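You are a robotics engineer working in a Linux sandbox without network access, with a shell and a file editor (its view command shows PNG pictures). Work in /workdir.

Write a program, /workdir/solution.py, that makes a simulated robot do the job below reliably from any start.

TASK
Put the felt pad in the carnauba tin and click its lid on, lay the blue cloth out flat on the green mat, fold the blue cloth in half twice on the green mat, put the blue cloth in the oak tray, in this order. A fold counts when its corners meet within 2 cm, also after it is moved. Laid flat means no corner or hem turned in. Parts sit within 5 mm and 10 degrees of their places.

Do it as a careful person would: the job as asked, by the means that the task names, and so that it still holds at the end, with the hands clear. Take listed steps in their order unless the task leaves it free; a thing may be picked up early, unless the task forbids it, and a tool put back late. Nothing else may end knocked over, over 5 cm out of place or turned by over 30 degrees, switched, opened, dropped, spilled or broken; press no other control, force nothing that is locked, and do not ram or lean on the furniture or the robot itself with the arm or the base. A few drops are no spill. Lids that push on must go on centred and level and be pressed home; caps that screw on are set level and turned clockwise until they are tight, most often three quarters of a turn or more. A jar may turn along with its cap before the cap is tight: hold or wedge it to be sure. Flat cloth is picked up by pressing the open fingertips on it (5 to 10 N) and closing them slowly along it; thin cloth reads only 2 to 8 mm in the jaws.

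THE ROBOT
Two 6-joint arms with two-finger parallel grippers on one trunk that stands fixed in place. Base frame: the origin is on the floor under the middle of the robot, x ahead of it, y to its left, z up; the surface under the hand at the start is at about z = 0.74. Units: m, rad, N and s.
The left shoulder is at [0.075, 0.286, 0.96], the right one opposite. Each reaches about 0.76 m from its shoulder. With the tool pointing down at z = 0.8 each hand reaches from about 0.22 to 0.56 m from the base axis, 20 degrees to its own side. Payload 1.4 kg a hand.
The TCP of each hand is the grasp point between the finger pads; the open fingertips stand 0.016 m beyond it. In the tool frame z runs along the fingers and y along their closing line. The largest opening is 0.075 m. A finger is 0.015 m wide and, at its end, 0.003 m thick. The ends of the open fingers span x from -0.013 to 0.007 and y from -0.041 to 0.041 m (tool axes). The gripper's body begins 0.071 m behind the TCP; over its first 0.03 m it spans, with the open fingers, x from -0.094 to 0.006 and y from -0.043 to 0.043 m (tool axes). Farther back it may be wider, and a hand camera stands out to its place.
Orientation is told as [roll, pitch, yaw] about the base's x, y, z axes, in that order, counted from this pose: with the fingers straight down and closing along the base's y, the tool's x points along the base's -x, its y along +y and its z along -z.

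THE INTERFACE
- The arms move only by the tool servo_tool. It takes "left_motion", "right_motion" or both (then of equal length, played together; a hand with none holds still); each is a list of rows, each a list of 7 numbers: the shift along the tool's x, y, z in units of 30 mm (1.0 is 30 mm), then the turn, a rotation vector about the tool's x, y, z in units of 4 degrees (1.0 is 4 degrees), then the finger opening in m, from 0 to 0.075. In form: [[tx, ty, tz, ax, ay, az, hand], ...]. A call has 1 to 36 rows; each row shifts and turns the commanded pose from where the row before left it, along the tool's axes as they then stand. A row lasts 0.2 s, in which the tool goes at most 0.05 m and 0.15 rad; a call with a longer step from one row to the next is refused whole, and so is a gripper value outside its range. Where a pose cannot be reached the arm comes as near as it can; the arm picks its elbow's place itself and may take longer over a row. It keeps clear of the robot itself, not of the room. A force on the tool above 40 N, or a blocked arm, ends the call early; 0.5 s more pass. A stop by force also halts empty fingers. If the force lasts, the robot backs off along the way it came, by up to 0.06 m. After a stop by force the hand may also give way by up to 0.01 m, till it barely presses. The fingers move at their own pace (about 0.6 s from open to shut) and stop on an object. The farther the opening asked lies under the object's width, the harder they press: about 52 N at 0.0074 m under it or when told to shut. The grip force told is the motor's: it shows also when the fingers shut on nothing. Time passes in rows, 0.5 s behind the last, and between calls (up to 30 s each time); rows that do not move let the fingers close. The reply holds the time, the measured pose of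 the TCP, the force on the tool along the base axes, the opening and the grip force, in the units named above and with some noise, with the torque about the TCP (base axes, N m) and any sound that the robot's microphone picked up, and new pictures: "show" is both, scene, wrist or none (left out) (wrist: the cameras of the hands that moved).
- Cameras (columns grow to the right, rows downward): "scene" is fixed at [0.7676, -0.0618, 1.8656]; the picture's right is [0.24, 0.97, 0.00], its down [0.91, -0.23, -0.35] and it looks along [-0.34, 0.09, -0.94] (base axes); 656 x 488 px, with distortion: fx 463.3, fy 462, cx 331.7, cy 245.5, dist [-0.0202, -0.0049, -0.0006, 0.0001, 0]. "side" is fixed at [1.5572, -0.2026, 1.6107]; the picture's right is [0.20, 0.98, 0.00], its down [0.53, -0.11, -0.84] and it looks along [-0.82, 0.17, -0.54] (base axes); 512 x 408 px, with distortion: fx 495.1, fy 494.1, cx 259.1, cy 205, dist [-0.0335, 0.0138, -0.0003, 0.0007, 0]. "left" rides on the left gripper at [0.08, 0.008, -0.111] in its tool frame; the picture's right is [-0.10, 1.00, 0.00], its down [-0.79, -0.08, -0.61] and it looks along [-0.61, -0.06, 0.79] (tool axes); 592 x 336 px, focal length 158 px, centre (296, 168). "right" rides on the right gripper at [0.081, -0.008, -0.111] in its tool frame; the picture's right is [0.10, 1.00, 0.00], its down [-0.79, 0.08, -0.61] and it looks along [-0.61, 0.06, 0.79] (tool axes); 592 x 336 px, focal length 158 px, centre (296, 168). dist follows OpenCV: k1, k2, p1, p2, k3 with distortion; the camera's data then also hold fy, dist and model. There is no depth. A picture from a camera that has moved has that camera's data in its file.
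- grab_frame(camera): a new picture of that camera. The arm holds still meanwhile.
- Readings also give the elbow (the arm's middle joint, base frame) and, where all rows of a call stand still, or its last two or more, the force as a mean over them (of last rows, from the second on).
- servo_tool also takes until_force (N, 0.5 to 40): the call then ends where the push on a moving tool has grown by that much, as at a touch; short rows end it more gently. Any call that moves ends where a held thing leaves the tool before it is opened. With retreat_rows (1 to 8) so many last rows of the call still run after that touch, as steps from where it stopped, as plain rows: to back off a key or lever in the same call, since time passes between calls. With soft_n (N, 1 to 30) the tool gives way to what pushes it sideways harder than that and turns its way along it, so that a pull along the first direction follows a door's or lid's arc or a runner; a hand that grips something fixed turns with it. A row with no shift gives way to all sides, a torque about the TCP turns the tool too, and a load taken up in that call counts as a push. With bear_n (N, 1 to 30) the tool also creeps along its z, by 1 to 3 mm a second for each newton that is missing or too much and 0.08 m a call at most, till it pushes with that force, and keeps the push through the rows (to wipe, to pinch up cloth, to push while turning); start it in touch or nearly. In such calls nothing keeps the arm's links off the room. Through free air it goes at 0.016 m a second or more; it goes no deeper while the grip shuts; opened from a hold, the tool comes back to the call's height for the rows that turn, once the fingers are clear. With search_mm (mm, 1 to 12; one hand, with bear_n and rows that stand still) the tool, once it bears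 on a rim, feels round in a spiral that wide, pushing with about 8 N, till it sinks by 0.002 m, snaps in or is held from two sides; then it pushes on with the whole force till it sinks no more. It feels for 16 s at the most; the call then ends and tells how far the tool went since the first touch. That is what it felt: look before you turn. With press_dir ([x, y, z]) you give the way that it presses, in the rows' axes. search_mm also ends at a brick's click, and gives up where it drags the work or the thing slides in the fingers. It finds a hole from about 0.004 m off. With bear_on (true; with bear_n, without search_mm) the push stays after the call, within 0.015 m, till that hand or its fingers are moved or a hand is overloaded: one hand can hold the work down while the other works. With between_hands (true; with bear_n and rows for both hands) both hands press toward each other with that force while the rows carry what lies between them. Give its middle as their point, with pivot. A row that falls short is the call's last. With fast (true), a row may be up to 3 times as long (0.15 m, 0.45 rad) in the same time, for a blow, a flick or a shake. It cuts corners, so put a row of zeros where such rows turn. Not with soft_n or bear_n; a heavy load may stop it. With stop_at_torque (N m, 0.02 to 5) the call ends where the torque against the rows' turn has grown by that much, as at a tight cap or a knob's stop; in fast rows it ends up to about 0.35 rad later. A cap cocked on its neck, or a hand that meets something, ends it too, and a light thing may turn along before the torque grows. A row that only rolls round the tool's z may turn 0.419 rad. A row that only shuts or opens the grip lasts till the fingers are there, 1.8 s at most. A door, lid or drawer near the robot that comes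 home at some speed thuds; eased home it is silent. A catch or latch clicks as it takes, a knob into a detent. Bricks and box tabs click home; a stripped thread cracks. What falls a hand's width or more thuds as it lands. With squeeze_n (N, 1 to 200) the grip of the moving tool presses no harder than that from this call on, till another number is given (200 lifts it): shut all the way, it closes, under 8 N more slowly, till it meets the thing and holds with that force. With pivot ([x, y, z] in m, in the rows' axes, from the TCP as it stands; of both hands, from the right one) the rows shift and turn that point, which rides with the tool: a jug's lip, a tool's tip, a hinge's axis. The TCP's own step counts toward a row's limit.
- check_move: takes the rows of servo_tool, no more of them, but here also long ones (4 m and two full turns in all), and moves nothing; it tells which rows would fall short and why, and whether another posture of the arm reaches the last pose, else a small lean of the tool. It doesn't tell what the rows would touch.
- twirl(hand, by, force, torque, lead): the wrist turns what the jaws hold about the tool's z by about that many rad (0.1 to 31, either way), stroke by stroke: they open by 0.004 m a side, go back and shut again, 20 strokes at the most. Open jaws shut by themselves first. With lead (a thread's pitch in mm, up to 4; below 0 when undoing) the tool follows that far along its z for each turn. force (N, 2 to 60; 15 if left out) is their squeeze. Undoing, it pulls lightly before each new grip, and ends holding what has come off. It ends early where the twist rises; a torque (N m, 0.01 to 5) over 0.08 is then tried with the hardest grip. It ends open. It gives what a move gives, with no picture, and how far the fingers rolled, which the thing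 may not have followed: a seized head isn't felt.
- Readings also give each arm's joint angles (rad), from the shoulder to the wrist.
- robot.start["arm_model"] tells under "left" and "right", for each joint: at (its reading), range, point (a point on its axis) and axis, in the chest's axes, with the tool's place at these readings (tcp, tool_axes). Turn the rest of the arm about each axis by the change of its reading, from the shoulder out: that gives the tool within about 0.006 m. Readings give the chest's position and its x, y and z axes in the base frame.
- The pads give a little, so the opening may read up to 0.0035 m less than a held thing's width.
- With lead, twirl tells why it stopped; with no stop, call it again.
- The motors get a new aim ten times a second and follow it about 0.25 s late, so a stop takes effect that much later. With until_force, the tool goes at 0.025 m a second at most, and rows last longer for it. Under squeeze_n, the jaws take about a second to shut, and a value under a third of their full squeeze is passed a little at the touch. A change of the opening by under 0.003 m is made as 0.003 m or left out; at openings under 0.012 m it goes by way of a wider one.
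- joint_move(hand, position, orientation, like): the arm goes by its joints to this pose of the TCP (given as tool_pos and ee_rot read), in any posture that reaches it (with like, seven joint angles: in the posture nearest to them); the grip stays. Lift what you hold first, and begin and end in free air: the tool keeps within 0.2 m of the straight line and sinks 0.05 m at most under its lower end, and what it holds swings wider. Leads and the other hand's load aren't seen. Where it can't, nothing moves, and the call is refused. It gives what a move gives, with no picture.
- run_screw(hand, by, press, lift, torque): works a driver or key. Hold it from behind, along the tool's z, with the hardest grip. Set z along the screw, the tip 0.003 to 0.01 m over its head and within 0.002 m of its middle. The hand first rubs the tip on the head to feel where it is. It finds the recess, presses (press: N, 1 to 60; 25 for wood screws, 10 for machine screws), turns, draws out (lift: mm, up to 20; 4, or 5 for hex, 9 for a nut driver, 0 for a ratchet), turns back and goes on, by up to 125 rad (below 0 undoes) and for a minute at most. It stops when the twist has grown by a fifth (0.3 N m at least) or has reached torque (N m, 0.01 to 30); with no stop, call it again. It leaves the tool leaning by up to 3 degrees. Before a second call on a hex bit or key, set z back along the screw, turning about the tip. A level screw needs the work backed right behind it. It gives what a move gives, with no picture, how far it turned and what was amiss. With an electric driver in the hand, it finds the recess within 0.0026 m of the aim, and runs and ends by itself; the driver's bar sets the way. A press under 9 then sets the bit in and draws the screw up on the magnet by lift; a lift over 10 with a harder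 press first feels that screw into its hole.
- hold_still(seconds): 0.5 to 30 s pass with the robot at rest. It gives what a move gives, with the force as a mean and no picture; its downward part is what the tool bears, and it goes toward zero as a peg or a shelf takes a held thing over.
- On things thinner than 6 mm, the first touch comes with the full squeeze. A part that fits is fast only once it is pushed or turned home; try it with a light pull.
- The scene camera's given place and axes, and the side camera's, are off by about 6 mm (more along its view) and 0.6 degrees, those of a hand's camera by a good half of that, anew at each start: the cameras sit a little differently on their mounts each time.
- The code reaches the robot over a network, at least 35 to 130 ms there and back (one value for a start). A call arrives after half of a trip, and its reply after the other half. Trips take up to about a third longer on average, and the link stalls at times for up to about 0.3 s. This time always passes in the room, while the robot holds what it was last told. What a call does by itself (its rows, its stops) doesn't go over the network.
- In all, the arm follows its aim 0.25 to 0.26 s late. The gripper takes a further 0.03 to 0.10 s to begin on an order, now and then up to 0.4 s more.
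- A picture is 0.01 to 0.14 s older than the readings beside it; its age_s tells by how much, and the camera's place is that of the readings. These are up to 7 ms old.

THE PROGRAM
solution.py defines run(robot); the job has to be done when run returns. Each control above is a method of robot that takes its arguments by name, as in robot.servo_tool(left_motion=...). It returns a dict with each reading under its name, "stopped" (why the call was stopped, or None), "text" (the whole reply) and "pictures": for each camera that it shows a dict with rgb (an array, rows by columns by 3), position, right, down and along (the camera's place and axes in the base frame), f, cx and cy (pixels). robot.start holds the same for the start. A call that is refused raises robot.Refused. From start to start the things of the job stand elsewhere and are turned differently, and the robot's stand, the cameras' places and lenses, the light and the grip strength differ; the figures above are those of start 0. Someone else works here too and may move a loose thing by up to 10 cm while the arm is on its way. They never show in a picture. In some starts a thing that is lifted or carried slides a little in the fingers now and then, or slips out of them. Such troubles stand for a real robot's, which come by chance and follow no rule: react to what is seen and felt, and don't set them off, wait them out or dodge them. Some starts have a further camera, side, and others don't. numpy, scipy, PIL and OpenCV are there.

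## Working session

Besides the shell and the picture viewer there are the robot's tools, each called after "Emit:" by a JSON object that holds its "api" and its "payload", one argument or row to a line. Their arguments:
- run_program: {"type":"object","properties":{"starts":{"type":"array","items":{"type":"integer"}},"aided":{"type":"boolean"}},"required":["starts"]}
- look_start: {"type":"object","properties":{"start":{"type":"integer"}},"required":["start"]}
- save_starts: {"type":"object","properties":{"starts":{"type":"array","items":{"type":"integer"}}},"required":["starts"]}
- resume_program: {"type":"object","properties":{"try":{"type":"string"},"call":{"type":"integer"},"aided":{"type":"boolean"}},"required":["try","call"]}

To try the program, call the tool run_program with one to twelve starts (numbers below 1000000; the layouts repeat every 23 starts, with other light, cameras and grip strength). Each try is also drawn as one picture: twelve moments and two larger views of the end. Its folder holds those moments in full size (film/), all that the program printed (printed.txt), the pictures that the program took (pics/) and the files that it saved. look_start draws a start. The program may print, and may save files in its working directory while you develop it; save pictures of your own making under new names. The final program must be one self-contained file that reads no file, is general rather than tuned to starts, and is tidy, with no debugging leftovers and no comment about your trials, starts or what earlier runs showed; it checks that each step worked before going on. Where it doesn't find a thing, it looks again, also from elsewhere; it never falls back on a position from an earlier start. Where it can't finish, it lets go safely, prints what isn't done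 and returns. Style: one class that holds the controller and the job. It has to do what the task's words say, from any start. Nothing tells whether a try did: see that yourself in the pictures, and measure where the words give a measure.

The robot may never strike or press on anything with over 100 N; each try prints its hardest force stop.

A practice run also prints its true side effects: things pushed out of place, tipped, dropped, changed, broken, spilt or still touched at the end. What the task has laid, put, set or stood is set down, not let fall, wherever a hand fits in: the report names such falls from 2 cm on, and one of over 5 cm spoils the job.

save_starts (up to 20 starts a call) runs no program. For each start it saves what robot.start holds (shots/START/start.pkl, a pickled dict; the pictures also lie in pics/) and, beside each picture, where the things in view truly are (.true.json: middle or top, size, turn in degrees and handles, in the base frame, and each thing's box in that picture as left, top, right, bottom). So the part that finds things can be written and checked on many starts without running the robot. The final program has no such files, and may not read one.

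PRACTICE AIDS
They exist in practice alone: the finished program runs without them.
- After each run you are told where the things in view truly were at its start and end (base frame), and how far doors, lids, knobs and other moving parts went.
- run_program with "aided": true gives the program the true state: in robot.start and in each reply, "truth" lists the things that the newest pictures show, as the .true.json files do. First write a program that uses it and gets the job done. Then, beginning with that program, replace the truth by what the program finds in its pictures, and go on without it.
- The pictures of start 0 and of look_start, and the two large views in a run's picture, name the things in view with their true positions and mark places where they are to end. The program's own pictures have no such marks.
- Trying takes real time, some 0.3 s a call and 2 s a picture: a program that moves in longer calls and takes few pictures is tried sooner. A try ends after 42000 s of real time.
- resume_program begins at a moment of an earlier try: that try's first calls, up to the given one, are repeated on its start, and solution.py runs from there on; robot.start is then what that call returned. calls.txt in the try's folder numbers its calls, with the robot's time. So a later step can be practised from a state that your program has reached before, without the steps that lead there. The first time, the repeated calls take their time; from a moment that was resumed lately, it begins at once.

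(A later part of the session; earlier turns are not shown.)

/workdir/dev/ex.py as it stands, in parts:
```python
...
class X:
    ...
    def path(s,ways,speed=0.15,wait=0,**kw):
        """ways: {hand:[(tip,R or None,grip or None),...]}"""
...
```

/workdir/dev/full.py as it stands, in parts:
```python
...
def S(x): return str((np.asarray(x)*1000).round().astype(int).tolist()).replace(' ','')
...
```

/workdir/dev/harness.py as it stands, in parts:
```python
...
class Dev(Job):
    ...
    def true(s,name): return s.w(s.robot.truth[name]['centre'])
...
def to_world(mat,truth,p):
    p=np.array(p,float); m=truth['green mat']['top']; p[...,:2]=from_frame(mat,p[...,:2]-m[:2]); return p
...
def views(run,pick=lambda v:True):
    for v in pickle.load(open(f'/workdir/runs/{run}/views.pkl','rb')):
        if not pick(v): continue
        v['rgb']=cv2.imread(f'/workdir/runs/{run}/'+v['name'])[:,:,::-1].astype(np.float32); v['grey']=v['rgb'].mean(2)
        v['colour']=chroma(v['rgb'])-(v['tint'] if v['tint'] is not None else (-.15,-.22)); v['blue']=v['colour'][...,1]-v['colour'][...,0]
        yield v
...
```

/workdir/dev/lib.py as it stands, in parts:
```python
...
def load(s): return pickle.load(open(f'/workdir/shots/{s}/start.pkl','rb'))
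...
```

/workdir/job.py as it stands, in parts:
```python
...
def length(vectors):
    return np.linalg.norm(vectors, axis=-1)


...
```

```bash
cd /workdir; sed -n '83,$p' src_old_067/42_cloth_vision.py; sed -n '178,215p' src_old_067/70_cloth.py; cat src/30_vision.py src/40_tray_vision.py; cat dev/sq.py dev/pick.py dev/gv.py dev/of.py dev/ed.py
```

```text
def laying(drop):
    """Distances from the end, and heights, at which to lay down cloth that hangs so far, and draw it taut."""
    return (drop + 0.07, drop + 0.04), (drop + 0.045, drop - 0.015), (0.1, 0.04), (0.0, 0.005)


                released = []
        raise RuntimeError("the cloth would not lie flat")

    def lay_halves(self, middle):
        """Lifts the fold line, so that the halves hang together, and lays them down about the middle."""
        way = [(middle + [rest - CLOTH / 4 + 0.02, 0], max(height, 0.012)) for rest, height in laying(CLOTH / 2 - 0.01)]
        if self.holding(*SIDE):
            gap = line_between(self.grips)[2]
            self.mark("two")
            self.hoist(way[0][0], gap, way[0][1])
            self.mark("hang")
            self.carry([self.lined_up(place, np.pi / 2, gap, height, 0.7) for place, height in way], 0.12)
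        self.let_go(*SIDE, opening=0.024)

    def mark(self, tag):
        pass

    def fold_once(self, corners):
        self.pinch(halving_line(self.scene, corners), 0.012, WIDE_PINCH)
        self.lay_halves(np.array([max(0.44, self.mat[0] - 0.11), self.spot[1]]))

    def fold_again(self, corners, lift=0.05, inset=(0.028, 0.008), clasp=0.004):
        """Raises the middle of the first fold into a tent, so that the other hand can take both hems."""
        tips = halving_line(self.scene, corners)
        grips = {hand: self.grip_at(hand, tips[hand], inset, 0.45) for hand, inset in zip(SIDE, inset)}
        if all(pose is not None for pose in grips.values()) and self.hover(grips, WIDE_PINCH):
            self.mark("over")
            if lift:
                self.nip({"right": grips["right"]}, lift)
                self.mark("one")
                self.go("left", shifted(grips["left"], clasp * UP), rows=2)
                self.shut_slowly("left")
            else:
                self.nip(grips)
            self.sweep(raised(grips, 0.025), rows=2)
        self.lay_halves(np.array([max(0.44, self.mat[0] - 0.11), corners[:, 1].mean()]))

    def swivel(self, corners, goal):
# ---------------------------------------------------------------- pictures

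def camera_pose(picture):
    axes = np.array([picture["right"], picture["down"], picture["along"]]).T
    return pose_of(picture["position"], Rotation.from_matrix(axes).as_matrix())


def distorted(view, flat):
    k1, k2, p1, p2, k3 = view["dist"]
    x, y = flat[..., 0], flat[..., 1]
    r2 = x * x + y * y
    scale = 1 + r2 * (k1 + r2 * (k2 + r2 * k3))
    return np.stack([x * scale + 2 * p1 * x * y + p2 * (r2 + 2 * x * x),
                     y * scale + 2 * p2 * x * y + p1 * (r2 + 2 * y * y)], axis=-1)


def project(view, points):
    local = carried(np.linalg.inv(view["pose"]), points)
    flat = local[..., :2] / np.maximum(local[..., 2:], 1e-3)
    return (distorted(view, flat) if view["dist"].any() else flat) * view["focal"] + view["centre"]


def sight_lines(view, pixels):
    """Rays through the pixels, in the camera's axes."""
    seen = (np.asarray(pixels, float) - view["centre"]) / view["focal"]
    flat = seen.copy()
    for _ in range(4 if view["dist"].any() else 0):
        flat += seen - distorted(view, flat)
    return at_height(flat, 1.0)


def on_plane(view, pixels, height):
    rays = sight_lines(view, pixels) @ view["pose"][:3, :3].T
    origin = view["pose"][:3, 3]
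    return (origin + rays * (height - origin[2]) / np.minimum(rays[..., 2:], -1e-3))[..., :2]


def sample(image, pixels):
    """The image at a 2-D array of pixel places; NaN outside of it."""
    return cv2.remap(image.astype(np.float32), pixels.astype(np.float32), None, cv2.INTER_LINEAR,
                     borderMode=cv2.BORDER_CONSTANT, borderValue=(np.nan,) * 4)


def grid(middle, reach, step):
    """A square of places on the table; its rows run with x, its columns with y."""
    line = np.arange(-reach, reach + step / 2, step)
    return np.stack(np.meshgrid(line, line, indexing="ij"), axis=-1) + np.asarray(middle)[:2]


def pixel_grid(view):
    return np.moveaxis(np.indices(view["rgb"].shape[:2])[::-1], 0, -1)


def chroma(rgb):
    """Logarithms of red and of blue against green."""
    logs = np.log(cv2.GaussianBlur(rgb, (0, 0), 0.7) + 6)
    return logs[..., ::2] - logs[..., 1:2]


def disc(radius):
    return cv2.getStructuringElement(cv2.MORPH_ELLIPSE, (2 * int(radius) + 1,) * 2)


def morph(mask, operation, radius):
    return cv2.morphologyEx(mask.astype(np.uint8), operation, disc(radius)) > 0


def largest_patch(mask):
    labels, count = ndimage.label(mask)
    return labels == 1 + np.bincount(labels.ravel())[1:].argmax() if count else mask


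def outlines(mask):
    found = cv2.findContours(mask.astype(np.uint8), cv2.RETR_EXTERNAL, cv2.CHAIN_APPROX_NONE)[0]
    return [line[:, 0].astype(float) for line in sorted(found, key=len, reverse=True)]


def over_bench(view):
    places = on_plane(view, pixel_grid(view), TABLE)
    return (abs(places[..., 0] - 0.52) < 0.36) & (abs(places[..., 1] + 0.08) < 0.55)


def mat_tint(view, mat):
    """The mat's colour in this camera, found as what is greener than the bench; None if unseen."""
    colours, light, bench = chroma(view["rgb"]), view["rgb"].min(axis=2), over_bench(view)
    if bench.sum() < 2000:
        return None
    white = np.median(colours[bench & (light >= np.percentile(light[bench], 85))], axis=0)
    green = bench & (colours < white - 0.05).all(axis=2) & (light > 40)
    if mat is not None:
        green &= abs(into_frame(mat, on_plane(view, pixel_grid(view), TABLE))).max(axis=2) < MAT / 2
    return np.median(colours[green], axis=0) if green.sum() > 2500 else None


def mat_edge(view):
    """Pixels, to a fraction, where the mat borders on the bare bench."""
    green = (length(view["colour"]) < 0.09) & over_bench(view) & (view["grey"] > 40)
    steps = np.arange(-4, 4.01, 0.25)
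    found = [np.empty((0, 2))]
    for line in outlines(morph(green, cv2.MORPH_OPEN, 2)):
        if len(line) < 60:
            break
        normal = unit(np.roll(line, -4, axis=0) - np.roll(line, 4, axis=0))[:, ::-1] * [-1, 1]
        across = line[:, None] + steps[:, None] * normal[:, None]
        grey, beyond = sample(view["grey"], across), sample(view["colour"], across)[:, -3]
        dark, bright = grey[:, :5].mean(axis=1), grey[:, -6:].mean(axis=1)
        good = (bright > 1.2 * dark) & (beyond > 0.03).all(axis=1) & np.isfinite(grey).all(axis=1)
        rise = (grey[good] - dark[good, None]) / (bright - dark)[good, None]
        offset = steps[-1] + 0.125 - 0.25 * np.clip(2 * rise - 0.5, 0, 1).sum(axis=1)
        found.append(line[good] + offset[:, None] * normal[good])
    found = np.concatenate(found)
    return found[::max(1, len(found) // 70)]


def off_mat_edge(pose, rays, mat):
    """By what angle each ray of a camera passes the nearest edge of the mat."""
    corners = carried(np.linalg.inv(pose), at_height(rectangle(mat, MAT), TABLE))
    normals = np.cross(corners, np.roll(corners, -1, axis=0))
    misses = rays @ (normals / length(normals[:, :2])[:, None]).T
    return misses[np.arange(len(rays)), abs(misses).argmin(axis=1)]


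def find_mat(view):
    """The mat's frame; None unless enough of its edge shows."""
    edge = on_plane(view, mat_edge(view), TABLE)
    if len(edge) < 40:
        return None
    bounds = np.percentile(edge, [4, 96], axis=0)

    def misfit(frame):
        return abs(into_frame(frame, edge)).max(axis=1) - MAT / 2

    fits = [least_squares(misfit, [*middle, yaw], loss="cauchy", f_scale=0.004)
            for middle in (bounds[0] + MAT / 2, bounds[1] - MAT / 2) for yaw in (-0.4, 0, 0.4)]
    best = min(fits, key=lambda fit: fit.cost)
    return np.r_[best.x[:2], wrapped(best.x[2], np.pi / 2)] if np.median(abs(best.fun)) < 0.006 else None


def gripper_shape(views, expected):
    """The open gripper's pixels in its own camera, and those of its two fingertips."""
    ends, levels = [], []
    for view, (column, row) in product(views, expected.astype(int)):
        patch = cv2.resize(view["grey"][row - 18:row + 29, column - 20:column + 21], None, fx=4, fy=4,
                           interpolation=cv2.INTER_CUBIC)
        levels.append((np.percentile(patch[-20:], 10) + np.percentile(patch[:50], 25)) / 2)
        rows, columns = np.nonzero(largest_patch(patch <= levels[-1]))
        end = np.array([columns[rows < rows.min() + 6].mean() + 0.5, rows.min()])
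        ends.append(end / 4 - 0.5 + [column - 20, row - 18])
    grey = np.percentile([view["grey"] for view in views], 70, axis=0)
    body = largest_patch(morph(grey < np.percentile(levels, 70), cv2.MORPH_OPEN, 1))
    return morph(ndimage.binary_fill_holes(body), cv2.MORPH_DILATE, 4), np.median(np.reshape(ends, (-1, 2, 2)), axis=0)

# ---------------------------------------------------------------- the tray and its things in pictures

def from_above(view, name, places, height):
    """A channel of the picture at places of one height; NaN where they do not show."""
    pixels = project(view, at_height(places, height))
    values = sample(view[name], pixels)
    values[sample(view["blind"], pixels) > 0] = np.nan
    return values


def matched(image, pattern):
    return cv2.filter2D(image.astype(np.float32), -1, pattern.astype(np.float32), borderType=cv2.BORDER_CONSTANT)


def edge_votes(view, places, height, patterns):
    """For each pattern (weights, bearings of its normals) and place, how well edges of the picture run along it."""
    logs = np.log(from_above(view, "rgb", places, height) + 10)
    slope = np.nan_to_num(cv2.Sobel(logs, -1, 0, 1, ksize=5) + 1j * cv2.Sobel(logs, -1, 1, 0, ksize=5))
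    edges = (slope ** 2).sum(axis=2) / ((abs(slope) ** 2).sum(axis=2) + 100)
    return np.array([(matched(edges.real, weights * np.cos(2 * normals))
                      + matched(edges.imag, weights * np.sin(2 * normals))) / weights.sum()
                     for weights, normals in patterns])


def beyond_tray(tray, places):
    """How far places lie outside of the tray."""
    along, across = np.moveaxis(into_frame(tray, places), -1, 0)
    return np.max([along - TRAY_LEDGE, -along - TRAY_OUTER, abs(across) - TRAY_OUTER], axis=0)


def level_at(tray, place):
    """The height of what a small thing stands on there."""
    if beyond_tray(tray, place) > 0:
        return TABLE
    return LEDGE_TOP if into_frame(tray, place)[0] > TRAY_OUTER else TRAY_FLOOR


def find_tray(view, mat):
    """The tray's frame (the middle of its well, heading for its ledge); None unless most of it shows."""
    places, offset = grid(mat[:2] - [0, 0.15], 0.6, 0.004), (TRAY_LEDGE - TRAY_OUTER) / 2
    colour = from_above(view, "blue", places, LEDGE_TOP)
    wood = (colour < WOOD) & (into_frame(mat, places)[..., 0] > -MAT / 2 - 0.04)
    gaps = ndimage.label(~morph(wood, cv2.MORPH_CLOSE, 2))[0]
    wood = morph((gaps == 0) | (np.bincount(gaps.ravel()) < 3000)[gaps], cv2.MORPH_OPEN, 3)
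    votes, yaws, scores = np.where(wood, 0.5, -0.5) * np.isfinite(colour), np.radians(np.arange(0, 180, 6)), []
    for yaw in yaws:
        beyond = beyond_tray(np.r_[-offset * heading(yaw), yaw], grid([0, 0], 0.24, 0.004))
        inside, around = beyond < -0.004, abs(beyond - 0.02) < 0.014
        scores.append(matched(votes, inside / inside.sum() - around / around.sum()))
    if np.max(scores) < 0.6:
        return None
    best, row, column = np.unravel_index(np.argmax(scores), np.shape(scores))
    middle, yaws = places[row, column], yaws[best] + np.radians(np.arange(-7, 8))
    places, offsets, toward = grid(middle, 0.24, 0.002), grid([0, 0], 0.17, 0.002), view["pose"][:2, 3] - middle

    def square(yaw, size, facing):
        normals = yaw + np.round((bearing(offsets) - yaw) / (np.pi / 2)) * np.pi / 2
        weights = np.exp(-((length(offsets) * np.cos(bearing(offsets) - normals) - size) / 0.002) ** 2)
        return weights * (facing * heading(normals) @ toward >= 0), normals

    scores = sum(edge_votes(view, places, height, (square(yaw, size, facing) for yaw in yaws)) / (1 + abs(facing))
                 for height, size, facing in ((TRAY_TOP, TRAY_INNER, 0), (TRAY_TOP, TRAY_OUTER, 0),
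                                              (TRAY_FLOOR, TRAY_INNER, -1), (TABLE, TRAY_OUTER, 1)))
    scores *= abs(length(places - middle) - offset) < 0.03
    best, row, column = np.unravel_index(scores.argmax(), scores.shape)
    well = places[row, column]
    return np.r_[well, yaws[best] - np.pi * ((middle - well) @ heading(yaws[best]) < 0)]


def find_round(view, thing, near, reach, level, *looks):
    """The middle of a round thing that stands near a place and whose top has one of these looks, or None."""
    places, offsets = grid(near, reach + 0.04, 0.001), grid([0, 0], 0.032, 0.001)
    rim = np.exp(-((length(offsets) - thing.radius) / 0.001) ** 2)
    foot = rim * (offsets @ (view["pose"][:2, 3] - near[:2]) > 0)
    scores = (edge_votes(view, places, level + thing.height, [(rim, bearing(offsets))])
              + 0.4 * edge_votes(view, places, level, [(foot, bearing(offsets))]))[0]
    peaks = (scores == ndimage.maximum_filter(scores, 41)) & (scores > 0.42) & (length(places - near[:2]) < reach)
    for row, column in np.argwhere(peaks)[np.argsort(-scores[peaks])]:
        patch = np.s_[row - 2:row + 3, column - 2:column + 3]
        weights = np.maximum(scores[patch] - 0.9 * scores[row, column], 0)
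        middle = np.tensordot(weights, places[patch]) / weights.sum()
        if look_of(view, middle, level + thing.height) in looks:
            return middle
    return None


def look_of(view, middle, height):
    """What a round top shows: wax (or wood), felt or metal; None if it is hidden."""
    rings = middle + np.array([0.004, 0.008, 0.012, 0.036, 0.042])[:, None, None] * heading(np.arange(0, 6.28, 0.2))
    colour, grey = (np.ma.masked_invalid(from_above(view, name, rings, height)) for name in ("blue", "grey"))
    colour, light = np.ma.median(colour[:3]), np.ma.median(grey[:3]) / np.ma.median(grey[3:])
    if grey[:3].count() < 30 or colour > BLUE:
        return None
    return "wax" if colour < -0.38 else "felt" if colour > -0.09 and light < 0.88 else "metal"


# sequence of scene views in a fixed window: sq.py size cols from to runs
import sys; sys.path.insert(0,'/workdir/dev')
from harness import *
from mont import montage
S=int(sys.argv[1]); L=[]
for r in sys.argv[5:]:
    log=open(f'runs/{r}/log.txt').read()
    for v in views(r,lambda v:v['camera']=='scene' and v['tag'] not in('calibrate','views_of') and int(sys.argv[3])<=v['n']<=int(sys.argv[4])):
        m=np.array([.49,.08]); R=.35; im=top(v,m,R,2*R/(S-1))[:S,:S].copy()
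        if 'blue cloth' in v['truth']:
            for p in to_world(v['mat'],v['truth'],v['truth']['blue cloth']['own_corners']): cv2.circle(im,tuple(int(x) for x in ((p[:2]-m+R)/(2*R)*S)[::-1]),2,(0,0,255),-1)
        L.append((im,f"{r.split('start')[1]}:{v['n']}"))
montage([x[0] for x in L],int(sys.argv[2]),1,labels=[x[1] for x in L])
# pick.py size cols run:n,n,n ...
import sys; sys.path.insert(0,'/workdir/dev')
from gv import *
S=int(sys.argv[1]); L=[]
for a in sys.argv[3:]:
    r,ns=a.split(':'); r=r.replace('/','_start'); ns=[int(n) for n in ns.split(',')]
    for v in views(r,lambda v:v['n'] in ns):
        o=cloth_outline(v,v['mat']) if v['camera']=='scene' else None
        L.append((cell(v,S),f"{r.split('start')[1]}:{v['n']} {v['truth'].get('blue cloth',{}).get('lies_open')}"+(' %.0f'%(misshape(o,(CLOTH,CLOTH))*1000) if o is not None else '')))
montage([x[0] for x in L],int(sys.argv[2]),1,labels=[x[1] for x in L])
# rows of wrist crops + scene close-ups: gv.py regex cols size runs...
import sys; sys.path.insert(0,'/workdir/dev')
from harness import *
from mont import montage
def close(v,S,reach=None):
    c=to_world(v['mat'],v['truth'],v['truth']['blue cloth']['own_corners']) if 'blue cloth' in v['truth'] else []; o=cloth_outline(v,v['mat'])
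    if o is None: o=rectangle(v['mat'],.6)
    m=(o.min(0)+o.max(0))/2; r=reach or np.ptp(o,axis=0).max()/2+.02
    im=top(v,m,r,2*r/(S-1))[:S,:S].copy()
    for p in c: cv2.circle(im,tuple(int(x) for x in ((p[:2]-m+r)/(2*r)*S)[::-1]),2,(0,0,255),-1)
    return im
def cell(v,S): return close(v,S) if v['camera']=='scene' else cv2.resize(v['rgb'][60:220,216:376,::-1].astype(np.uint8),(S,S),interpolation=cv2.INTER_CUBIC)
if __name__=='__main__':
    S=int(sys.argv[3]); L=[(cell(v,S),f"{r[:3]}/{r.split('start')[1]}:{v['n']}") for r in sys.argv[4:] for v in views(r,lambda v:re.fullmatch(sys.argv[1],v['tag']))]
    montage([x[0] for x in L],int(sys.argv[2]),1,labels=[x[1] for x in L])
import sys,glob,os
for a in sys.argv[1:]:
  for p in sorted(glob.glob(f'/workdir/runs/{a}' if '_' in a else f'/workdir/runs/{a}_*'),key=lambda p:int(p.split('start')[1])):
    r=os.path.basename(p); print(r[:3]+'/'+r.split('start')[1],' | '.join(l[4:].strip() for l in open(p+'/log.txt') if l.startswith(('OFF','RESULT EXC'))).replace('| NL','\n   '))
def sub(f,a,b):
    f='/workdir/src/'+f; s=open(f).read(); assert s.count(a)==1,(f,a,s.count(a)); open(f,'w').write(s.replace(a,b))
def between(f,a,b,new):
    f='/workdir/src/'+f; s=open(f).read(); i=s.index(a); k=s.index(b,i+1) if b else len(s); open(f,'w').write(s[:i]+new+s[k:])
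```

```bash
cd /workdir; python3 dev/of.py 068 | cut -c1-330 | grep -v '^    ' ; python3 dev/of.py 066 | cut -c1-420; python3 - <<'E'
import pickle
v=pickle.load(open('/workdir/runs/068_start1/views.pkl','rb'))
print(v[-1]['truth']['blue cloth'])
E
```

```text
068/0 8 True | a325 | a17[30,4,10,5] | l107 | a325 | a32[87,1,25,86] | a40[53,37,10,52] | a73 | a27[74,53,26,6] | l325 | LT EXC ValueError('max() iterable argument is empty')
068/1 8 False | a37[10,21,26,10] | l9[5,1,2,7] 
068/2 200 True | a325 | a325 | a325 | a62 | a26[68,13,16,21] | l35[44,12,3,19] | a71 | a12[22,10,7,7] | l9[5,5,6,8] 
068/3 200 True | a55 | a16[41,34,17,16] | l17[38,35,16,15] | l12[16,5,16,3] | S7[5,7,14,1] 
068/4 8 True | a325 | a54 | a13[7,13,4,3] | l7[2,4,1,2] 
068/5 8 True | a325 | a14[9,18,7,8] | l6[9,6,3,4] 
068/6 8 True | a325 | a325 | a325 | a111 | a113 | a91 | a36[52,12,65,6] | a21[30,11,34,5] | l18[4,7,31,5] | LT EXC RuntimeError('the cloth would not lie flat')
068/7 8 False | a116 | a103 | a18[15,10,26,9] | l11[7,12,4,14] | S6[1,12,2,10] 
068/11 200 True | a68 | l9[2,4,14,10] | S8[1,4,14,3] 
068/12 8 True | a325 | a325 | a35[18,13,22,86] | l36[14,12,20,78] | l37[10,10,20,76] | l37[11,10,20,76] | l38[10,10,19,76] | a325 | a18[34,6,11,14] | LT EXC RuntimeError('the cloth would not lie flat')
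068/16 8 True | a325 | a325 | a325 | a11[12,6,20,10] | a14[5,5,9,13] | l9[4,3,4,15] 
068/21 8 False | a325 | a7[11,2,6,7] | l7[11,2,6,7] 
066/0 pad t52 [-1,-2,8] | seat 0.3 | click 25 True | lid [ 2. -2.] | t87 [0,0,18] 
    flat t261 #147 0.97 | w 2.4 2.4 | drop [133,129,129,135] | f1 #163 [[53,5,0],[26,1,1]] 
    flat t487 #250 0.96 | w 3.4 2.5 | drop [129,132,121,116] | f1 #266 [[-6,-6,12],[16,7,0]] | sw #273 [[5,-8,9],[-4,11,0]] | w 3.7 3.0 | drop [151,125,119,112] | f2 #294 [[-2,7,0],[-14,-4,0],[1,5,1],[15,-8,12]] =31 | up #300 [[-1,6,0],[-13,-1,0],[0,3,3],[14,-9,15]] =32 | entry 45 | w3.2 37 | w3.2 45 | in #313 [[-3,5,0],[-2,-16,4],[18,-10,7],[-13,22,9]] =45 | home #314 [[-3,5,0],[-2,-16,4],[18,-10,7],[-13,22,9]] =45
066/1 pad t53 [-2,2,19] | seat 3.6 | click 45 False | seat 3.6 | click 45 False | seat 2.2 | click 45 False | seat 0.1 | click 45 False | seat 0.8 | click 45 False | seat 0.5 | click 45 False | lid None | the lid was not found 
    flat t382 #253 0.99 | w 2.9 2.6 | drop [128,136,126,116] | f1 #268 [[10,-12,12],[-6,-4,13]] | sw #275 [[14,8,13],[3,-6,13]] | w 3.2 3.2 | drop [128,132,166,127] | f2 #292 [[-27,4,0],[12,-12,0],[7,1,5],[7,7,15]] =42 
    flat t671 #378 0.97 | w 2.9 3.2 | drop [131,136,121,115] | f1 #393 [[-10,-13,1],[-3,-25,1]] | sw #400 [[11,-4,3],[23,0,2]] | w 3.8 3.8 | drop [132,101,110,116] | f2 #420 [[-4,-1,0],[16,-5,8],[8,0,9],[-20,6,11]] =38 | up #432 [[-5,0,0],[-12,3,7],[15,-5,8],[2,2,11]] =28 | entry 225 | w3.8 29 | w3.8 32 | in #446 [[9,-7,0],[7,4,2],[3,7,7],[-19,-5,14]] =31 | home #447 [[9,-7,0],[7,4,2],[3,7,7],[-19,-5,14]] =31
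066/2 pad t53 [1,0,8] | seat -0.0 | click 25 True | lid [1. 0.] | t83 [0,0,18] 
    flat t322 #180 0.97 | w 2.4 2.8 | drop [134,116,126,128] | f1 #195 [[-15,2,3],[-8,4,3]] | sw #202 [[-5,-15,4],[-6,-8,4]] | w 3.7 3.6 | drop [150,116,128,131] | f2 #219 [[2,2,0],[-13,7,0],[-8,5,6],[20,-15,6]] =40 
    flat t658 #322 0.96 | w 2.9 2.4 | drop [122,118,119,138] | f1 #338 [[13,-16,2],[-16,-9,9]] | sw #345 [[16,10,1],[8,-15,10]] | w 3.8 2.8 | drop [176,97,104,107] | f2 #366 [[-25,-2,0],[52,-20,1],[-13,14,2],[-14,9,10]] =78
066/4 pad t59 [19,4,30] | seat 8.2 | seat 7.6 | seat 7.4 | seat 7.0 | seat 6.8 | seat 6.2 | lid None | the lid was not found | LT EXC RuntimeError('the cloth would not lie flat')
066/6 pad t53 [0,1,8] | seat 0.1 | click 21 True | lid [1. 1.] | t86 [0,0,18] | LT EXC RuntimeError('the cloth would not lie flat')
066/7 pad t55 [-1,-2,8] | seat 2.1 | click 21 True | lid [ 1. -1.] | t88 [0,0,18] | LT EXC RuntimeError('the cloth would not lie flat')
066/11 pad t54 [-1,1,8] | seat 0.4 | click 21 True | lid [ 2. -1.] | t87 [0,0,18] 
    flat t226 #135 1.0 | w 2.9 2.5 | drop [130,136,124,125] | f1 #151 [[15,-7,9],[0,-2,2]] | sw #158 [[10,15,11],[2,0,1]] | w 3.0 3.4 | drop [135,139,163,134] | f2 #175 [[-38,-8,0],[26,-12,5],[6,8,7],[6,11,14]] =64 
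    flat t542 #272 0.97 | w 3.0 2.5 | drop [123,131,124,128] | f1 #287 [[6,30,0],[-12,-17,0]] | up #299 [[57,160,0],[40,135,0],[-57,-153,0],[-41,-142,0]] =333 | entry 135 | in #322 [[57,160,0],[40,135,0],[-57,-153,0],[-40,-142,0]] =333 | home #345 [[72,152,0],[55,127,0],[-70,-144,0],[-58,-135,11]] =328
066/12 pad t60 [1,0,8] | seat 0.5 | click 25 True | lid [2. 1.] | t96 [0,0,18] 
    flat t486 #252 0.99 | w 2.9 2.2 | drop [152,125,131,127] | f1 #267 [[-6,-8,0],[58,-23,7]] 
    flat t924 #437 0.96 | w 2.9 2.4 | drop [137,139,127,125] | f1 #453 [[-7,14,3],[20,-12,6]] | sw #460 [[-15,-5,3],[11,20,6]] | w 3.7 3.2 | drop [104,107,125,105] | f2 #482 [[11,-6,0],[-5,-2,1],[-5,1,15],[-2,7,17]] =25 | up #494 [[-4,-2,0],[12,-6,1],[-5,2,16],[-3,7,17]] =26 | entry 45 | w3.2 28 | w3.2 22 | in #508 [[12,-4,0],[-5,8,6],[-5,-3,11],[-3,0,14]] =22 | home #521 [[12,-4,0],[-6,7,5],[-4,-3,11],[-2,0,14]] =22
066/16 pad t54 [1,0,8] | seat -0.3 | click 21 True | lid [3. 0.] | t84 [0,0,18] | LT EXC AttributeError("'NoneType' object has no attribute 'astype'")
066/21 pad t51 [2,1,8] | seat 0.2 | click 21 True | lid [ 1. -1.] | t83 [0,0,18] 
    flat t295 #167 0.99 | w 2.3 7.0 | drop [138,141,126,131] | f1 #182 [[-11,12,5],[-15,-16,0]] | sw #189 [[-15,-10,4],[-16,18,1]] | w 4.4 3.2 | drop [148,122,133,120] | f2 #208 [[-9,15,0],[23,-31,2],[-10,19,9],[-4,-3,10]] =61 | LT EXC RuntimeError('the cloth would not lie flat')
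{'name': 'blue cloth', 'centre': [0.517, -0.393, 0.768], 'corners': [[0.508, -0.559, 0.754], [0.615, -0.464, 0.756], [0.538, -0.29, 0.747], [0.456, -0.344, 0.758]], 'top_z': 0.811, 'own_corners': [[0.508, -0.559, 0.754], [0.518, -0.341, 0.746], [0.611, -0.458, 0.766], [0.615, -0.464, 0.756]], 'lies_open': 0.28}
```

```bash
cd /workdir; cat > dev/par.py <<'E'
import sys,glob; sys.path.insert(0,'/workdir/dev')
from full import *
for p in sorted(glob.glob('runs/0[3-9]*/views.pkl')):
    V=pickle.load(open(p,'rb')); r=p.split('/')[1]
    def C(v): return to_world(v['mat'],v['truth'],v['truth']['blue cloth']['own_corners'])
    last=None;two=None
    for v in V:
        if 'blue cloth' not in v['truth'] or v['mat'] is None: continue
        if v['camera']=='scene' and v['tag'] not in('two','hang','one','over'): last=v
        if v['tag']=='two': two=v
        if v['tag']=='hang' and last is not None and two is not None and not r.startswith(('067','068')):
            a,b,c=C(last),C(two),C(v); two_=two; two=None
            if length(a[:,None]-a).max()>.38: continue
            z=np.mean([v['hands'][h][2,3] for h in SIDE]); o=np.lexsort((a[:,2],a[:,0]>a[:,0].mean()))
            print(r,v['n'],'idx',o,'z',S(a[o,2]-.74),'dx',S((b-a)[o,0]),'dy',S((b-a)[o,1]),'drop',S(z-c[o,2]),'w',[round(x*1000,1) for x in two_.get('widths',{}).values()])
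E
python3 dev/par.py; grep -h "OFF drop" runs/068*/log.txt | tr '\n' ' '
```

```text
040_start0 147 idx [3 2 0 1] z [1,8,4,7] dx [22,20,-35,-35] dy [-6,-7,7,5] drop [142,139,145,113] w [7.3, 2.5]
041_start0 148 idx [3 2 0 1] z [1,8,4,7] dx [20,20,-26,-35] dy [-37,-37,-36,-35] drop [202,152,202,127] w [7.3, 1.8]
042_start0 148 idx [3 2 0 1] z [1,8,4,7] dx [11,13,-24,-31] dy [0,0,10,11] drop [152,153,153,125] w [7.3, 1.8]
043_start0 150 idx [3 2 0 1] z [1,8,4,7] dx [-1,2,-1,-3] dy [-11,-13,-14,-14] drop [202,189,202,184] w [0.0, 2.1]
044_start0 150 idx [3 2 0 1] z [1,8,4,7] dx [1,22,-4,-15] dy [-7,8,-12,-4] drop [203,146,203,141] w [1.6, 2.1]
045_start0 150 idx [3 2 0 1] z [1,8,4,7] dx [3,15,-3,-18] dy [-8,-3,-17,-7] drop [201,156,201,129] w [2.1, 1.9]
049_start0 152 idx [3 2 0 1] z [1,7,4,7] dx [11,14,-22,-28] dy [-4,-2,-5,-3] drop [182,154,179,134] w [8.4, 3.4]
050_start0 156 idx [3 2 0 1] z [1,8,4,7] dx [14,19,-21,-33] dy [5,6,10,14] drop [153,145,156,127] w [3.4, 1.9]
051_start0 152 idx [3 2 0 1] z [1,7,3,6] dx [25,32,-34,-46] dy [-2,2,6,11] drop [139,135,147,121] w [3.6, 3.4]
052_start0 154 idx [3 2 0 1] z [1,9,3,6] dx [11,14,-22,-29] dy [-6,-4,4,7] drop [202,149,202,129] w [7.9, 2.7]
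053_start0 151 idx [3 2 0 1] z [1,6,4,5] dx [23,24,-26,-28] dy [-4,-4,1,1] drop [155,130,137,126] w [8.5, 3.4]
054_start0 160 idx [3 2 0 1] z [1,6,4,5] dx [29,29,-31,-43] dy [1,1,8,14] drop [145,142,145,116] w [7.8, 3.7]
055_start0 155 idx [3 2 0 1] z [1,6,4,5] dx [37,37,-44,-45] dy [-19,-19,2,1] drop [121,123,122,115] w [4.0, 3.0]
056_start0 152 idx [3 2 0 1] z [1,6,4,5] dx [30,29,-31,-36] dy [-2,-2,6,7] drop [139,137,138,124] w [3.7, 3.4]
066_start0 289 idx [0 3 1 2] z [1,10,1,1] dx [25,45,-37,-40] dy [-18,-6,-9,-3] drop [151,112,125,119] w [3.7, 3.0]
066_start1 287 idx [2 3 1 0] z [3,16,9,22] dx [13,26,-25,-30] dy [-15,-6,-4,2] drop [166,127,132,128] w [3.2, 3.2]
066_start1 415 idx [0 3 1 2] z [1,4,1,3] dx [38,42,-42,-47] dy [-10,-7,-3,5] drop [132,116,101,110] w [3.8, 3.8]
066_start11 170 idx [2 3 1 0] z [1,12,8,9] dx [18,31,-27,-29] dy [-8,-1,-1,1] drop [163,134,139,135] w [3.0, 3.4]
066_start12 477 idx [3 2 1 0] z [4,7,11,17] dx [40,35,-48,-49] dy [-8,-9,-7,-8] drop [105,125,107,104] w [3.7, 3.2]
066_start2 214 idx [3 2 0 1] z [4,8,1,5] dx [28,42,-28,-48] dy [-2,13,-4,17] drop [131,128,150,116] w [3.7, 3.6]
066_start2 361 idx [0 1 3 2] z [4,5,3,13] dx [5,38,-31,-43] dy [-26,-18,-1,0] drop [176,97,107,104] w [3.8, 2.8]
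066_start21 203 idx [3 2 0 1] z [1,5,2,3] dx [27,27,-30,-43] dy [0,0,-8,-1] drop [120,133,148,122] w [4.4, 3.2]
OFF drop [-4,4,279,281] OFF drop [2,3,285,304] OFF drop [-2,5,260,301] OFF drop [-12,2,292,316] OFF drop [-10,6,275,285] OFF drop [-5,-4,293,311] OFF drop [7,20,266,272] OFF drop [-7,3,267,315] OFF drop [-8,3,271,298] OFF drop [-1,7,297,303] OFF drop [-2,3,255,280] OFF drop [-11,-2,279,285] OFF drop [-4,3,298,313] OFF drop [-8,132,297,342] OFF drop [-1,7,276,300] OFF drop [7,135,267,333] OFF drop [-10,-5,260,290] OFF drop [-14,2,279,297] 
```

```bash
cd /workdir; for r in 041 043 044 045 052 054 055 056; do ls runs/${r}_start0/v | tr '\n' ' '; echo; done; cat dev/mont.py; cat dev/wv.py
```

```text
134_scene_pre.png 142_left_one.png 146_left_two.png 148_side_hang.png 153_scene_see_cloth.png 
134_scene_pre.png 138_left_over.png 139_right_over.png 143_left_one.png 147_left_two.png 148_right_two.png 150_left_hang.png 152_left_laid.png 154_left_open.png 156_left_free.png 159_scene_see_cloth.png 
134_scene_pre.png 138_left_over.png 139_right_over.png 143_left_one.png 147_left_two.png 148_right_two.png 150_left_hang.png 152_left_laid.png 154_left_open.png 156_left_free.png 159_scene_see_cloth.png 
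134_scene_pre.png 138_left_over.png 139_right_over.png 143_left_one.png 147_left_two.png 148_right_two.png 150_left_hang.png 152_left_laid.png 154_left_open.png 156_left_free.png 159_scene_see_cloth.png 
114_scene_pre.png 118_left_over.png 123_left_two.png 124_right_two.png 126_left_hang.png 130_left_free.png 132_scene_see_cloth.png 139_scene_see_cloth.png 143_left_over.png 147_left_one.png 151_left_two.png 152_right_two.png 154_left_hang.png 158_left_free.png 160_scene_see_cloth.png 
140_scene_pre.png 146_left_one.png 153_left_over.png 154_right_over.png 157_left_two.png 158_right_two.png 160_left_hang.png 164_left_free.png 166_scene_see_cloth.png 
140_scene_pre.png 144_left_over.png 148_left_one.png 152_left_two.png 153_right_two.png 155_left_hang.png 159_left_free.png 161_scene_see_cloth.png 
140_scene_pre.png 144_left_over.png 149_left_two.png 150_right_two.png 152_left_hang.png 156_left_free.png 158_scene_see_cloth.png 
import sys, cv2, numpy as np
def montage(files, cols, scale=1.0, out='view/m.png', labels=None):
    ims=[cv2.imread(f) if isinstance(f,str) else f for f in files]
    ims=[cv2.resize(i,None,fx=scale,fy=scale,interpolation=cv2.INTER_AREA if scale<1 else cv2.INTER_CUBIC) for i in ims]
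    h=max(i.shape[0] for i in ims); w=max(i.shape[1] for i in ims)
    rows=(len(ims)+cols-1)//cols
    M=np.zeros((rows*h,cols*w,3),np.uint8)
    for k,i in enumerate(ims):
        if labels: cv2.putText(i,str(labels[k]),(3,14),0,0.5,(0,0,255),1,cv2.LINE_AA)
        M[k//cols*h:k//cols*h+i.shape[0],k%cols*w:k%cols*w+i.shape[1]]=i
    cv2.imwrite(out,M)
if __name__=='__main__':
    montage(sys.argv[4:],int(sys.argv[2]),float(sys.argv[3]),sys.argv[1],labels=[f.split('/')[-1][:-4] for f in sys.argv[4:]])
# wrist crops: python3 dev/wv.py regex cols scale runs...
import sys; sys.path.insert(0,'/workdir/dev')
from harness import *
from mont import montage
L=[(v['rgb'][60:230,196:396,::-1].astype(np.uint8).copy(),f"{r[:3]}:{v['n']}{v['tag']}") for r in sys.argv[4:] for v in views(r,lambda v:v['camera'] in SIDE and re.fullmatch(sys.argv[1],v['tag']))]
montage([x[0] for x in L],int(sys.argv[2]),float(sys.argv[3]),labels=[x[1] for x in L])
```

```bash
cd /workdir; python3 dev/pick.py 220 6 043/0:150,159 044/0:159 045/0:159 052/0:160 055/0:148,152,153,155,159,161 056/0:158
```

```text
(no output)
```

View /workdir/view/m.png

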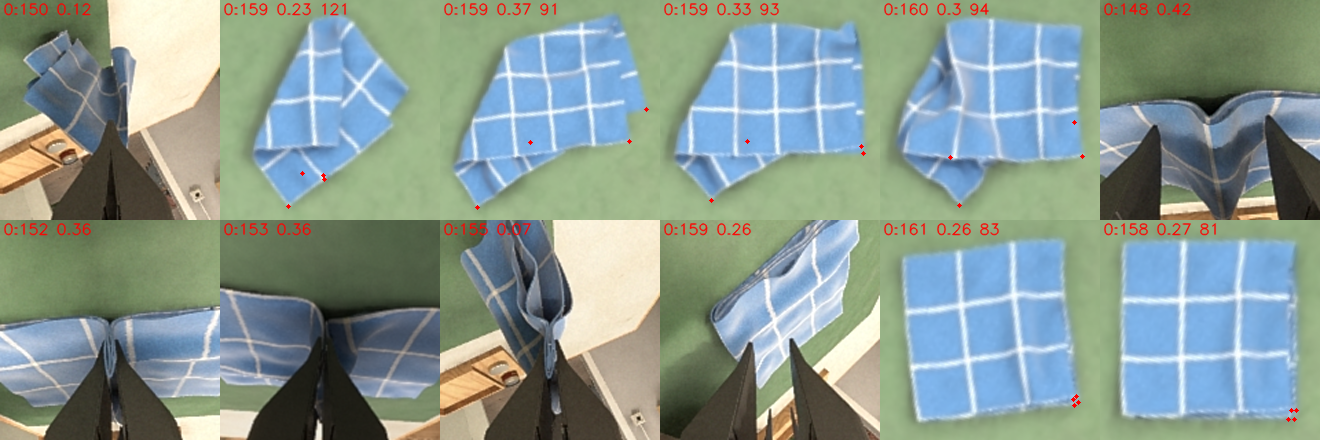

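```bash
cd /workdir; grep -h "reach" runs/068*/log.txt runs/066*/log.txt | cut -c1-420 | head -20; python3 - <<'E'
import pickle,glob,json,numpy as np
s=pickle.load(open('/workdir/shots/0/start.pkl','rb'))
print([ (j['range']) for j in s['arm_model']['left']['joints']] if 'joints' in s['arm_model']['left'] else s['arm_model']['left'].keys())
for i in range(23):
    f=glob.glob(f'/workdir/shots/{i}/pics/*scene.true.json')[0]; T=json.load(open(f)); T=T if isinstance(T,list) else T['things']
    d={t['name']:t for t in T}; print(i,d['green mat']['top'][:2],d['blue cloth'].get('lies_open'),end=' | ')
E
```

```text
#93 t216+5.7 sweep l[0.697 0.152 1.069] F[0 0 0] w2.9 g12 r[ 0.634 -0.075  1.065] F[-3 -2 -2] w2.2 g11  right hand out of reach, approached as far as the arm can: row 25 (row 25: joint 6 at its end (1 is at the shoulder); short by 0.003 m and 0.14 rad)
#96 t222+4.5 sweep l[0.709 0.13  1.07 ] F[-1  1 -1] w2.9 g12 r[ 0.692 -0.105  1.059] F[-1 -1 -1] w2.2 g11  right hand out of reach, approached as far as the arm can: row 18 (row 18: joint 6 at its end (1 is at the shoulder); short by 0.003 m and 0.157 rad)
#129 t287+1.2 sweep l[0.282 0.264 0.806] F[-1  0 -1] w38.2 g0 r[ 0.29  -0.09   0.803] F[1 0 0] w37.6 g0  right hand out of reach, approached as far as the arm can: row 3 (row 3: the arm would meet the robot's body; short by 0.005 m and 0.0 rad)
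#235 t552+6.2 sweep l[0.696 0.153 1.07 ] F[-2 -1  0] w2.4 g10 r[ 0.619 -0.061  1.065] F[-3 -1 -3] w2.9 g23  right hand out of reach, approached as far as the arm can: row 27 (row 27: joint 6 at its end (1 is at the shoulder); short by 0.003 m and 0.14 rad)
#238 t558+4.5 sweep l[0.709 0.126 1.064] F[ 2 -1  1] w2.4 g10 r[ 0.688 -0.098  1.063] F[1 0 1] w2.9 g22  right hand out of reach, approached as far as the arm can: row 18 (row 18: joint 6 at its end (1 is at the shoulder); short by 0.003 m and 0.157 rad)
#105 t236+0.8 settle l[0.332 0.059 0.75 ] F[-2  6  0] w69.1 g0 r[ 0.336 -0.103  0.754] F[ 0 -7  0] w68.8 g0  left hand out of reach, approached as far as the arm can: row 1 (row 1: the arm would meet the other arm; short by 0.009 m and 0.0 rad) right hand out of reach, approached as far as the arm can: row 1 (row 1: the arm would meet the other arm; short by 0.007 m and 0.0 rad)
#107 t238+0.8 settle l[0.332 0.056 0.75 ] F[-1  5 -1] w69.4 g0 r[ 0.338 -0.108  0.754] F[ 0 -5  2] w68.8 g0  left hand out of reach, approached as far as the arm can: row 1 (row 1: the arm would meet the other arm; short by 0.012 m and 0.0 rad) right hand out of reach, approached as far as the arm can: row 1 (row 1: the arm would meet the other arm; short by 0.007 m and 0.0 rad)
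#126 t229+0.9 settle l[0.291 0.097 0.75 ] F[0 6 0] w51.7 g0 r[ 0.28  -0.072  0.749] F[-2 -8  0] w51.7 g0  left hand out of reach, approached as far as the arm can: row 1 (row 1: the arm would meet the other arm; short by 0.004 m and 0.0 rad) stops so far: 1
#127 t283+8.7 hover l[ 0.381 -0.034  0.838] F[ 0 -2  0] w39.0 g0 r[ 0.566 -0.208  0.831] F[2 2 0] w38.5 g0 stopped in row 28 (left hand): the arm was blocked (arm near the other arm) left hand out of reach, approached as far as the arm can: row 27 (row 27: the arm would meet the other arm; short by 0.021 m and 0.07 rad) right hand out of reach, approached as far as the arm can: row 27 (row 27: the arm would meet the 
#130 t286+1.4 hover l[ 0.38  -0.04   0.834] F[ 1 -2  0] w48.0 g0 r[ 0.566 -0.201  0.827] F[2 1 0] w47.5 g0 stopped in row 3 (left hand): the arm was blocked (arm near the other arm); left hand out of reach, approached as far as the arm can: row 3 (row 3: the arm would meet the other arm; short by 0.023 m and 0.087 rad) right hand out of reach, approached as far as the arm can: row 3 (row 3: the arm would meet the oth
#133 t289+1.4 hover l[ 0.371 -0.06   0.825] F[-1  0  0] w61.9 g0 r[ 0.574 -0.177  0.823] F[3 1 0] w61.6 g0  left hand out of reach, approached as far as the arm can: row 2 (row 2: the arm would meet the other arm; short by 0.005 m and 0.017 rad) stops so far: 2
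#142 t302+1.2 sweep l[ 0.372 -0.057  0.797] F[ 0  0 -1] w37.8 g0 r[ 0.559 -0.165  0.799] F[1 0 0] w39.0 g0  left hand out of reach, approached as far as the arm can: row 3 (row 3: the arm would meet the other arm; short by 0.011 m and 0.0 rad) stops so far: 2
#145 t305+1.1 park l[ 0.37  -0.056  0.824] F[0 0 0] w74.5 g0 r[ 0.557 -0.166  0.843] F[-3 -2  0] w75.0 g0  left hand out of reach, approached as far as the arm can: row 2 (row 2: the arm would meet the other arm; short by 0.02 m and 0.0 rad) stops so far: 2
#159 t333+9.1 hover l[ 0.365 -0.066  0.835] F[ 1 -2  1] w37.5 g0 r[ 0.574 -0.18   0.831] F[-2  0  0] w39.0 g0  left hand out of reach, approached as far as the arm can: row 27 (row 27: the arm would meet the other arm; short by 0.03 m and 0.105 rad) right hand out of reach, approached as far as the arm can: row 27 (row 27: the arm would meet the other arm; short by 0.019 m and 0.017 rad) stops so far: 2
#161 t335+1.2 hover l[ 0.366 -0.066  0.834] F[0 0 0] w47.5 g0 r[ 0.574 -0.18   0.831] F[1 1 0] w48.0 g0 stopped in row 2 (left hand): the arm was blocked (arm near the other arm); left hand out of reach, approached as far as the arm can: row 2 (row 2: the arm would meet the other arm; short by 0.018 m and 0.052 rad) right hand out of reach, approached as far as the arm can: row 2 (row 2: the arm would meet the other 
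#164 t338+1.2 hover l[ 0.366 -0.066  0.834] F[-1  0 -1] w62.5 g0 r[ 0.574 -0.181  0.831] F[-1 -1  0] w61.9 g0 stopped in row 2 (left hand): the arm was blocked (arm near the other arm); left hand out of reach, approached as far as the arm can: row 2 (row 2: the arm would meet the other arm; short by 0.013 m and 0.035 rad) right hand out of reach, approached as far as the arm can: row 2 (row 2: the arm would meet the 
#173 t351+1.2 sweep l[ 0.365 -0.062  0.805] F[ 0  0 -1] w36.7 g0 r[ 0.559 -0.169  0.799] F[1 1 0] w37.6 g0  left hand out of reach, approached as far as the arm can: row 3 (row 3: the arm would meet the other arm; short by 0.003 m and 0.0 rad) stops so far: 4
#176 t354+1.1 park l[ 0.363 -0.062  0.83 ] F[-1  3  0] w74.5 g0 r[ 0.557 -0.171  0.826] F[ 0 -1  0] w74.8 g0  left hand out of reach, approached as far as the arm can: row 2 (row 2: the arm would meet the other arm; short by 0.015 m and 0.0 rad) right hand out of reach, approached as far as the arm can: row 2 (row 2: the arm would meet the other arm; short by 0.018 m and 0.0 rad) stops so far: 4
#190 t382+8.7 hover l[ 0.367 -0.061  0.834] F[-1  2 -1] w38.7 g0 r[ 0.571 -0.182  0.829] F[-2 -1 -1] w38.9 g0  left hand out of reach, approached as far as the arm can: row 27 (row 27: the arm would meet the other arm; short by 0.03 m and 0.105 rad) right hand out of reach, approached as far as the arm can: row 27 (row 27: the arm would meet the other arm; short by 0.018 m and 0.017 rad) stops so far: 4
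#192 t383+1.0 hover l[ 0.366 -0.063  0.833] F[0 1 0] w47.7 g0 r[ 0.572 -0.183  0.829] F[0 0 0] w47.9 g0 stopped in row 2 (left hand): the arm was blocked (arm near the other arm); left hand out of reach, approached as far as the arm can: row 2 (row 2: the arm would meet the other arm; short by 0.018 m and 0.052 rad) right hand out of reach, approached as far as the arm can: row 2 (row 2: the arm would meet the other 
dict_keys(['at', 'range', 'point', 'axis', 'slides', 'tcp', 'tool_axes'])
0 [0.47, 0.02] 0.25 | 1 [0.52, -0.13] 0.24 | 2 [0.42, -0.18] 0.24 | 3 [0.42, -0.18] 0.27 | 4 [0.52, -0.03] 0.22 | 5 [0.52, -0.13] 0.22 | 6 [0.47, 0.02] 0.23 | 7 [0.47, -0.08] 0.26 | 8 [0.47, -0.03] 0.25 | 9 [0.42, -0.13] 0.27 | 10 [0.47, -0.13] 0.23 | 11 [0.47, 0.02] 0.24 | 12 [0.42, -0.08] 0.21 | 13 [0.42, -0.13] 0.22 | 14 [0.52, 0.02] 0.23 | 15 [0.52, -0.03] 0.22 | 16 [0.57, -0.13] 0.27 | 17 [0.47, -0.08] 0.22 | 18 [0.47, -0.13] 0.27 | 19 [0.52, -0.13] 0.26 | 20 [0.52, -0.18] 0.28 | 21 [0.52, -0.08] 0.26 | 22 [0.52, -0.08] 0.22 | 
```

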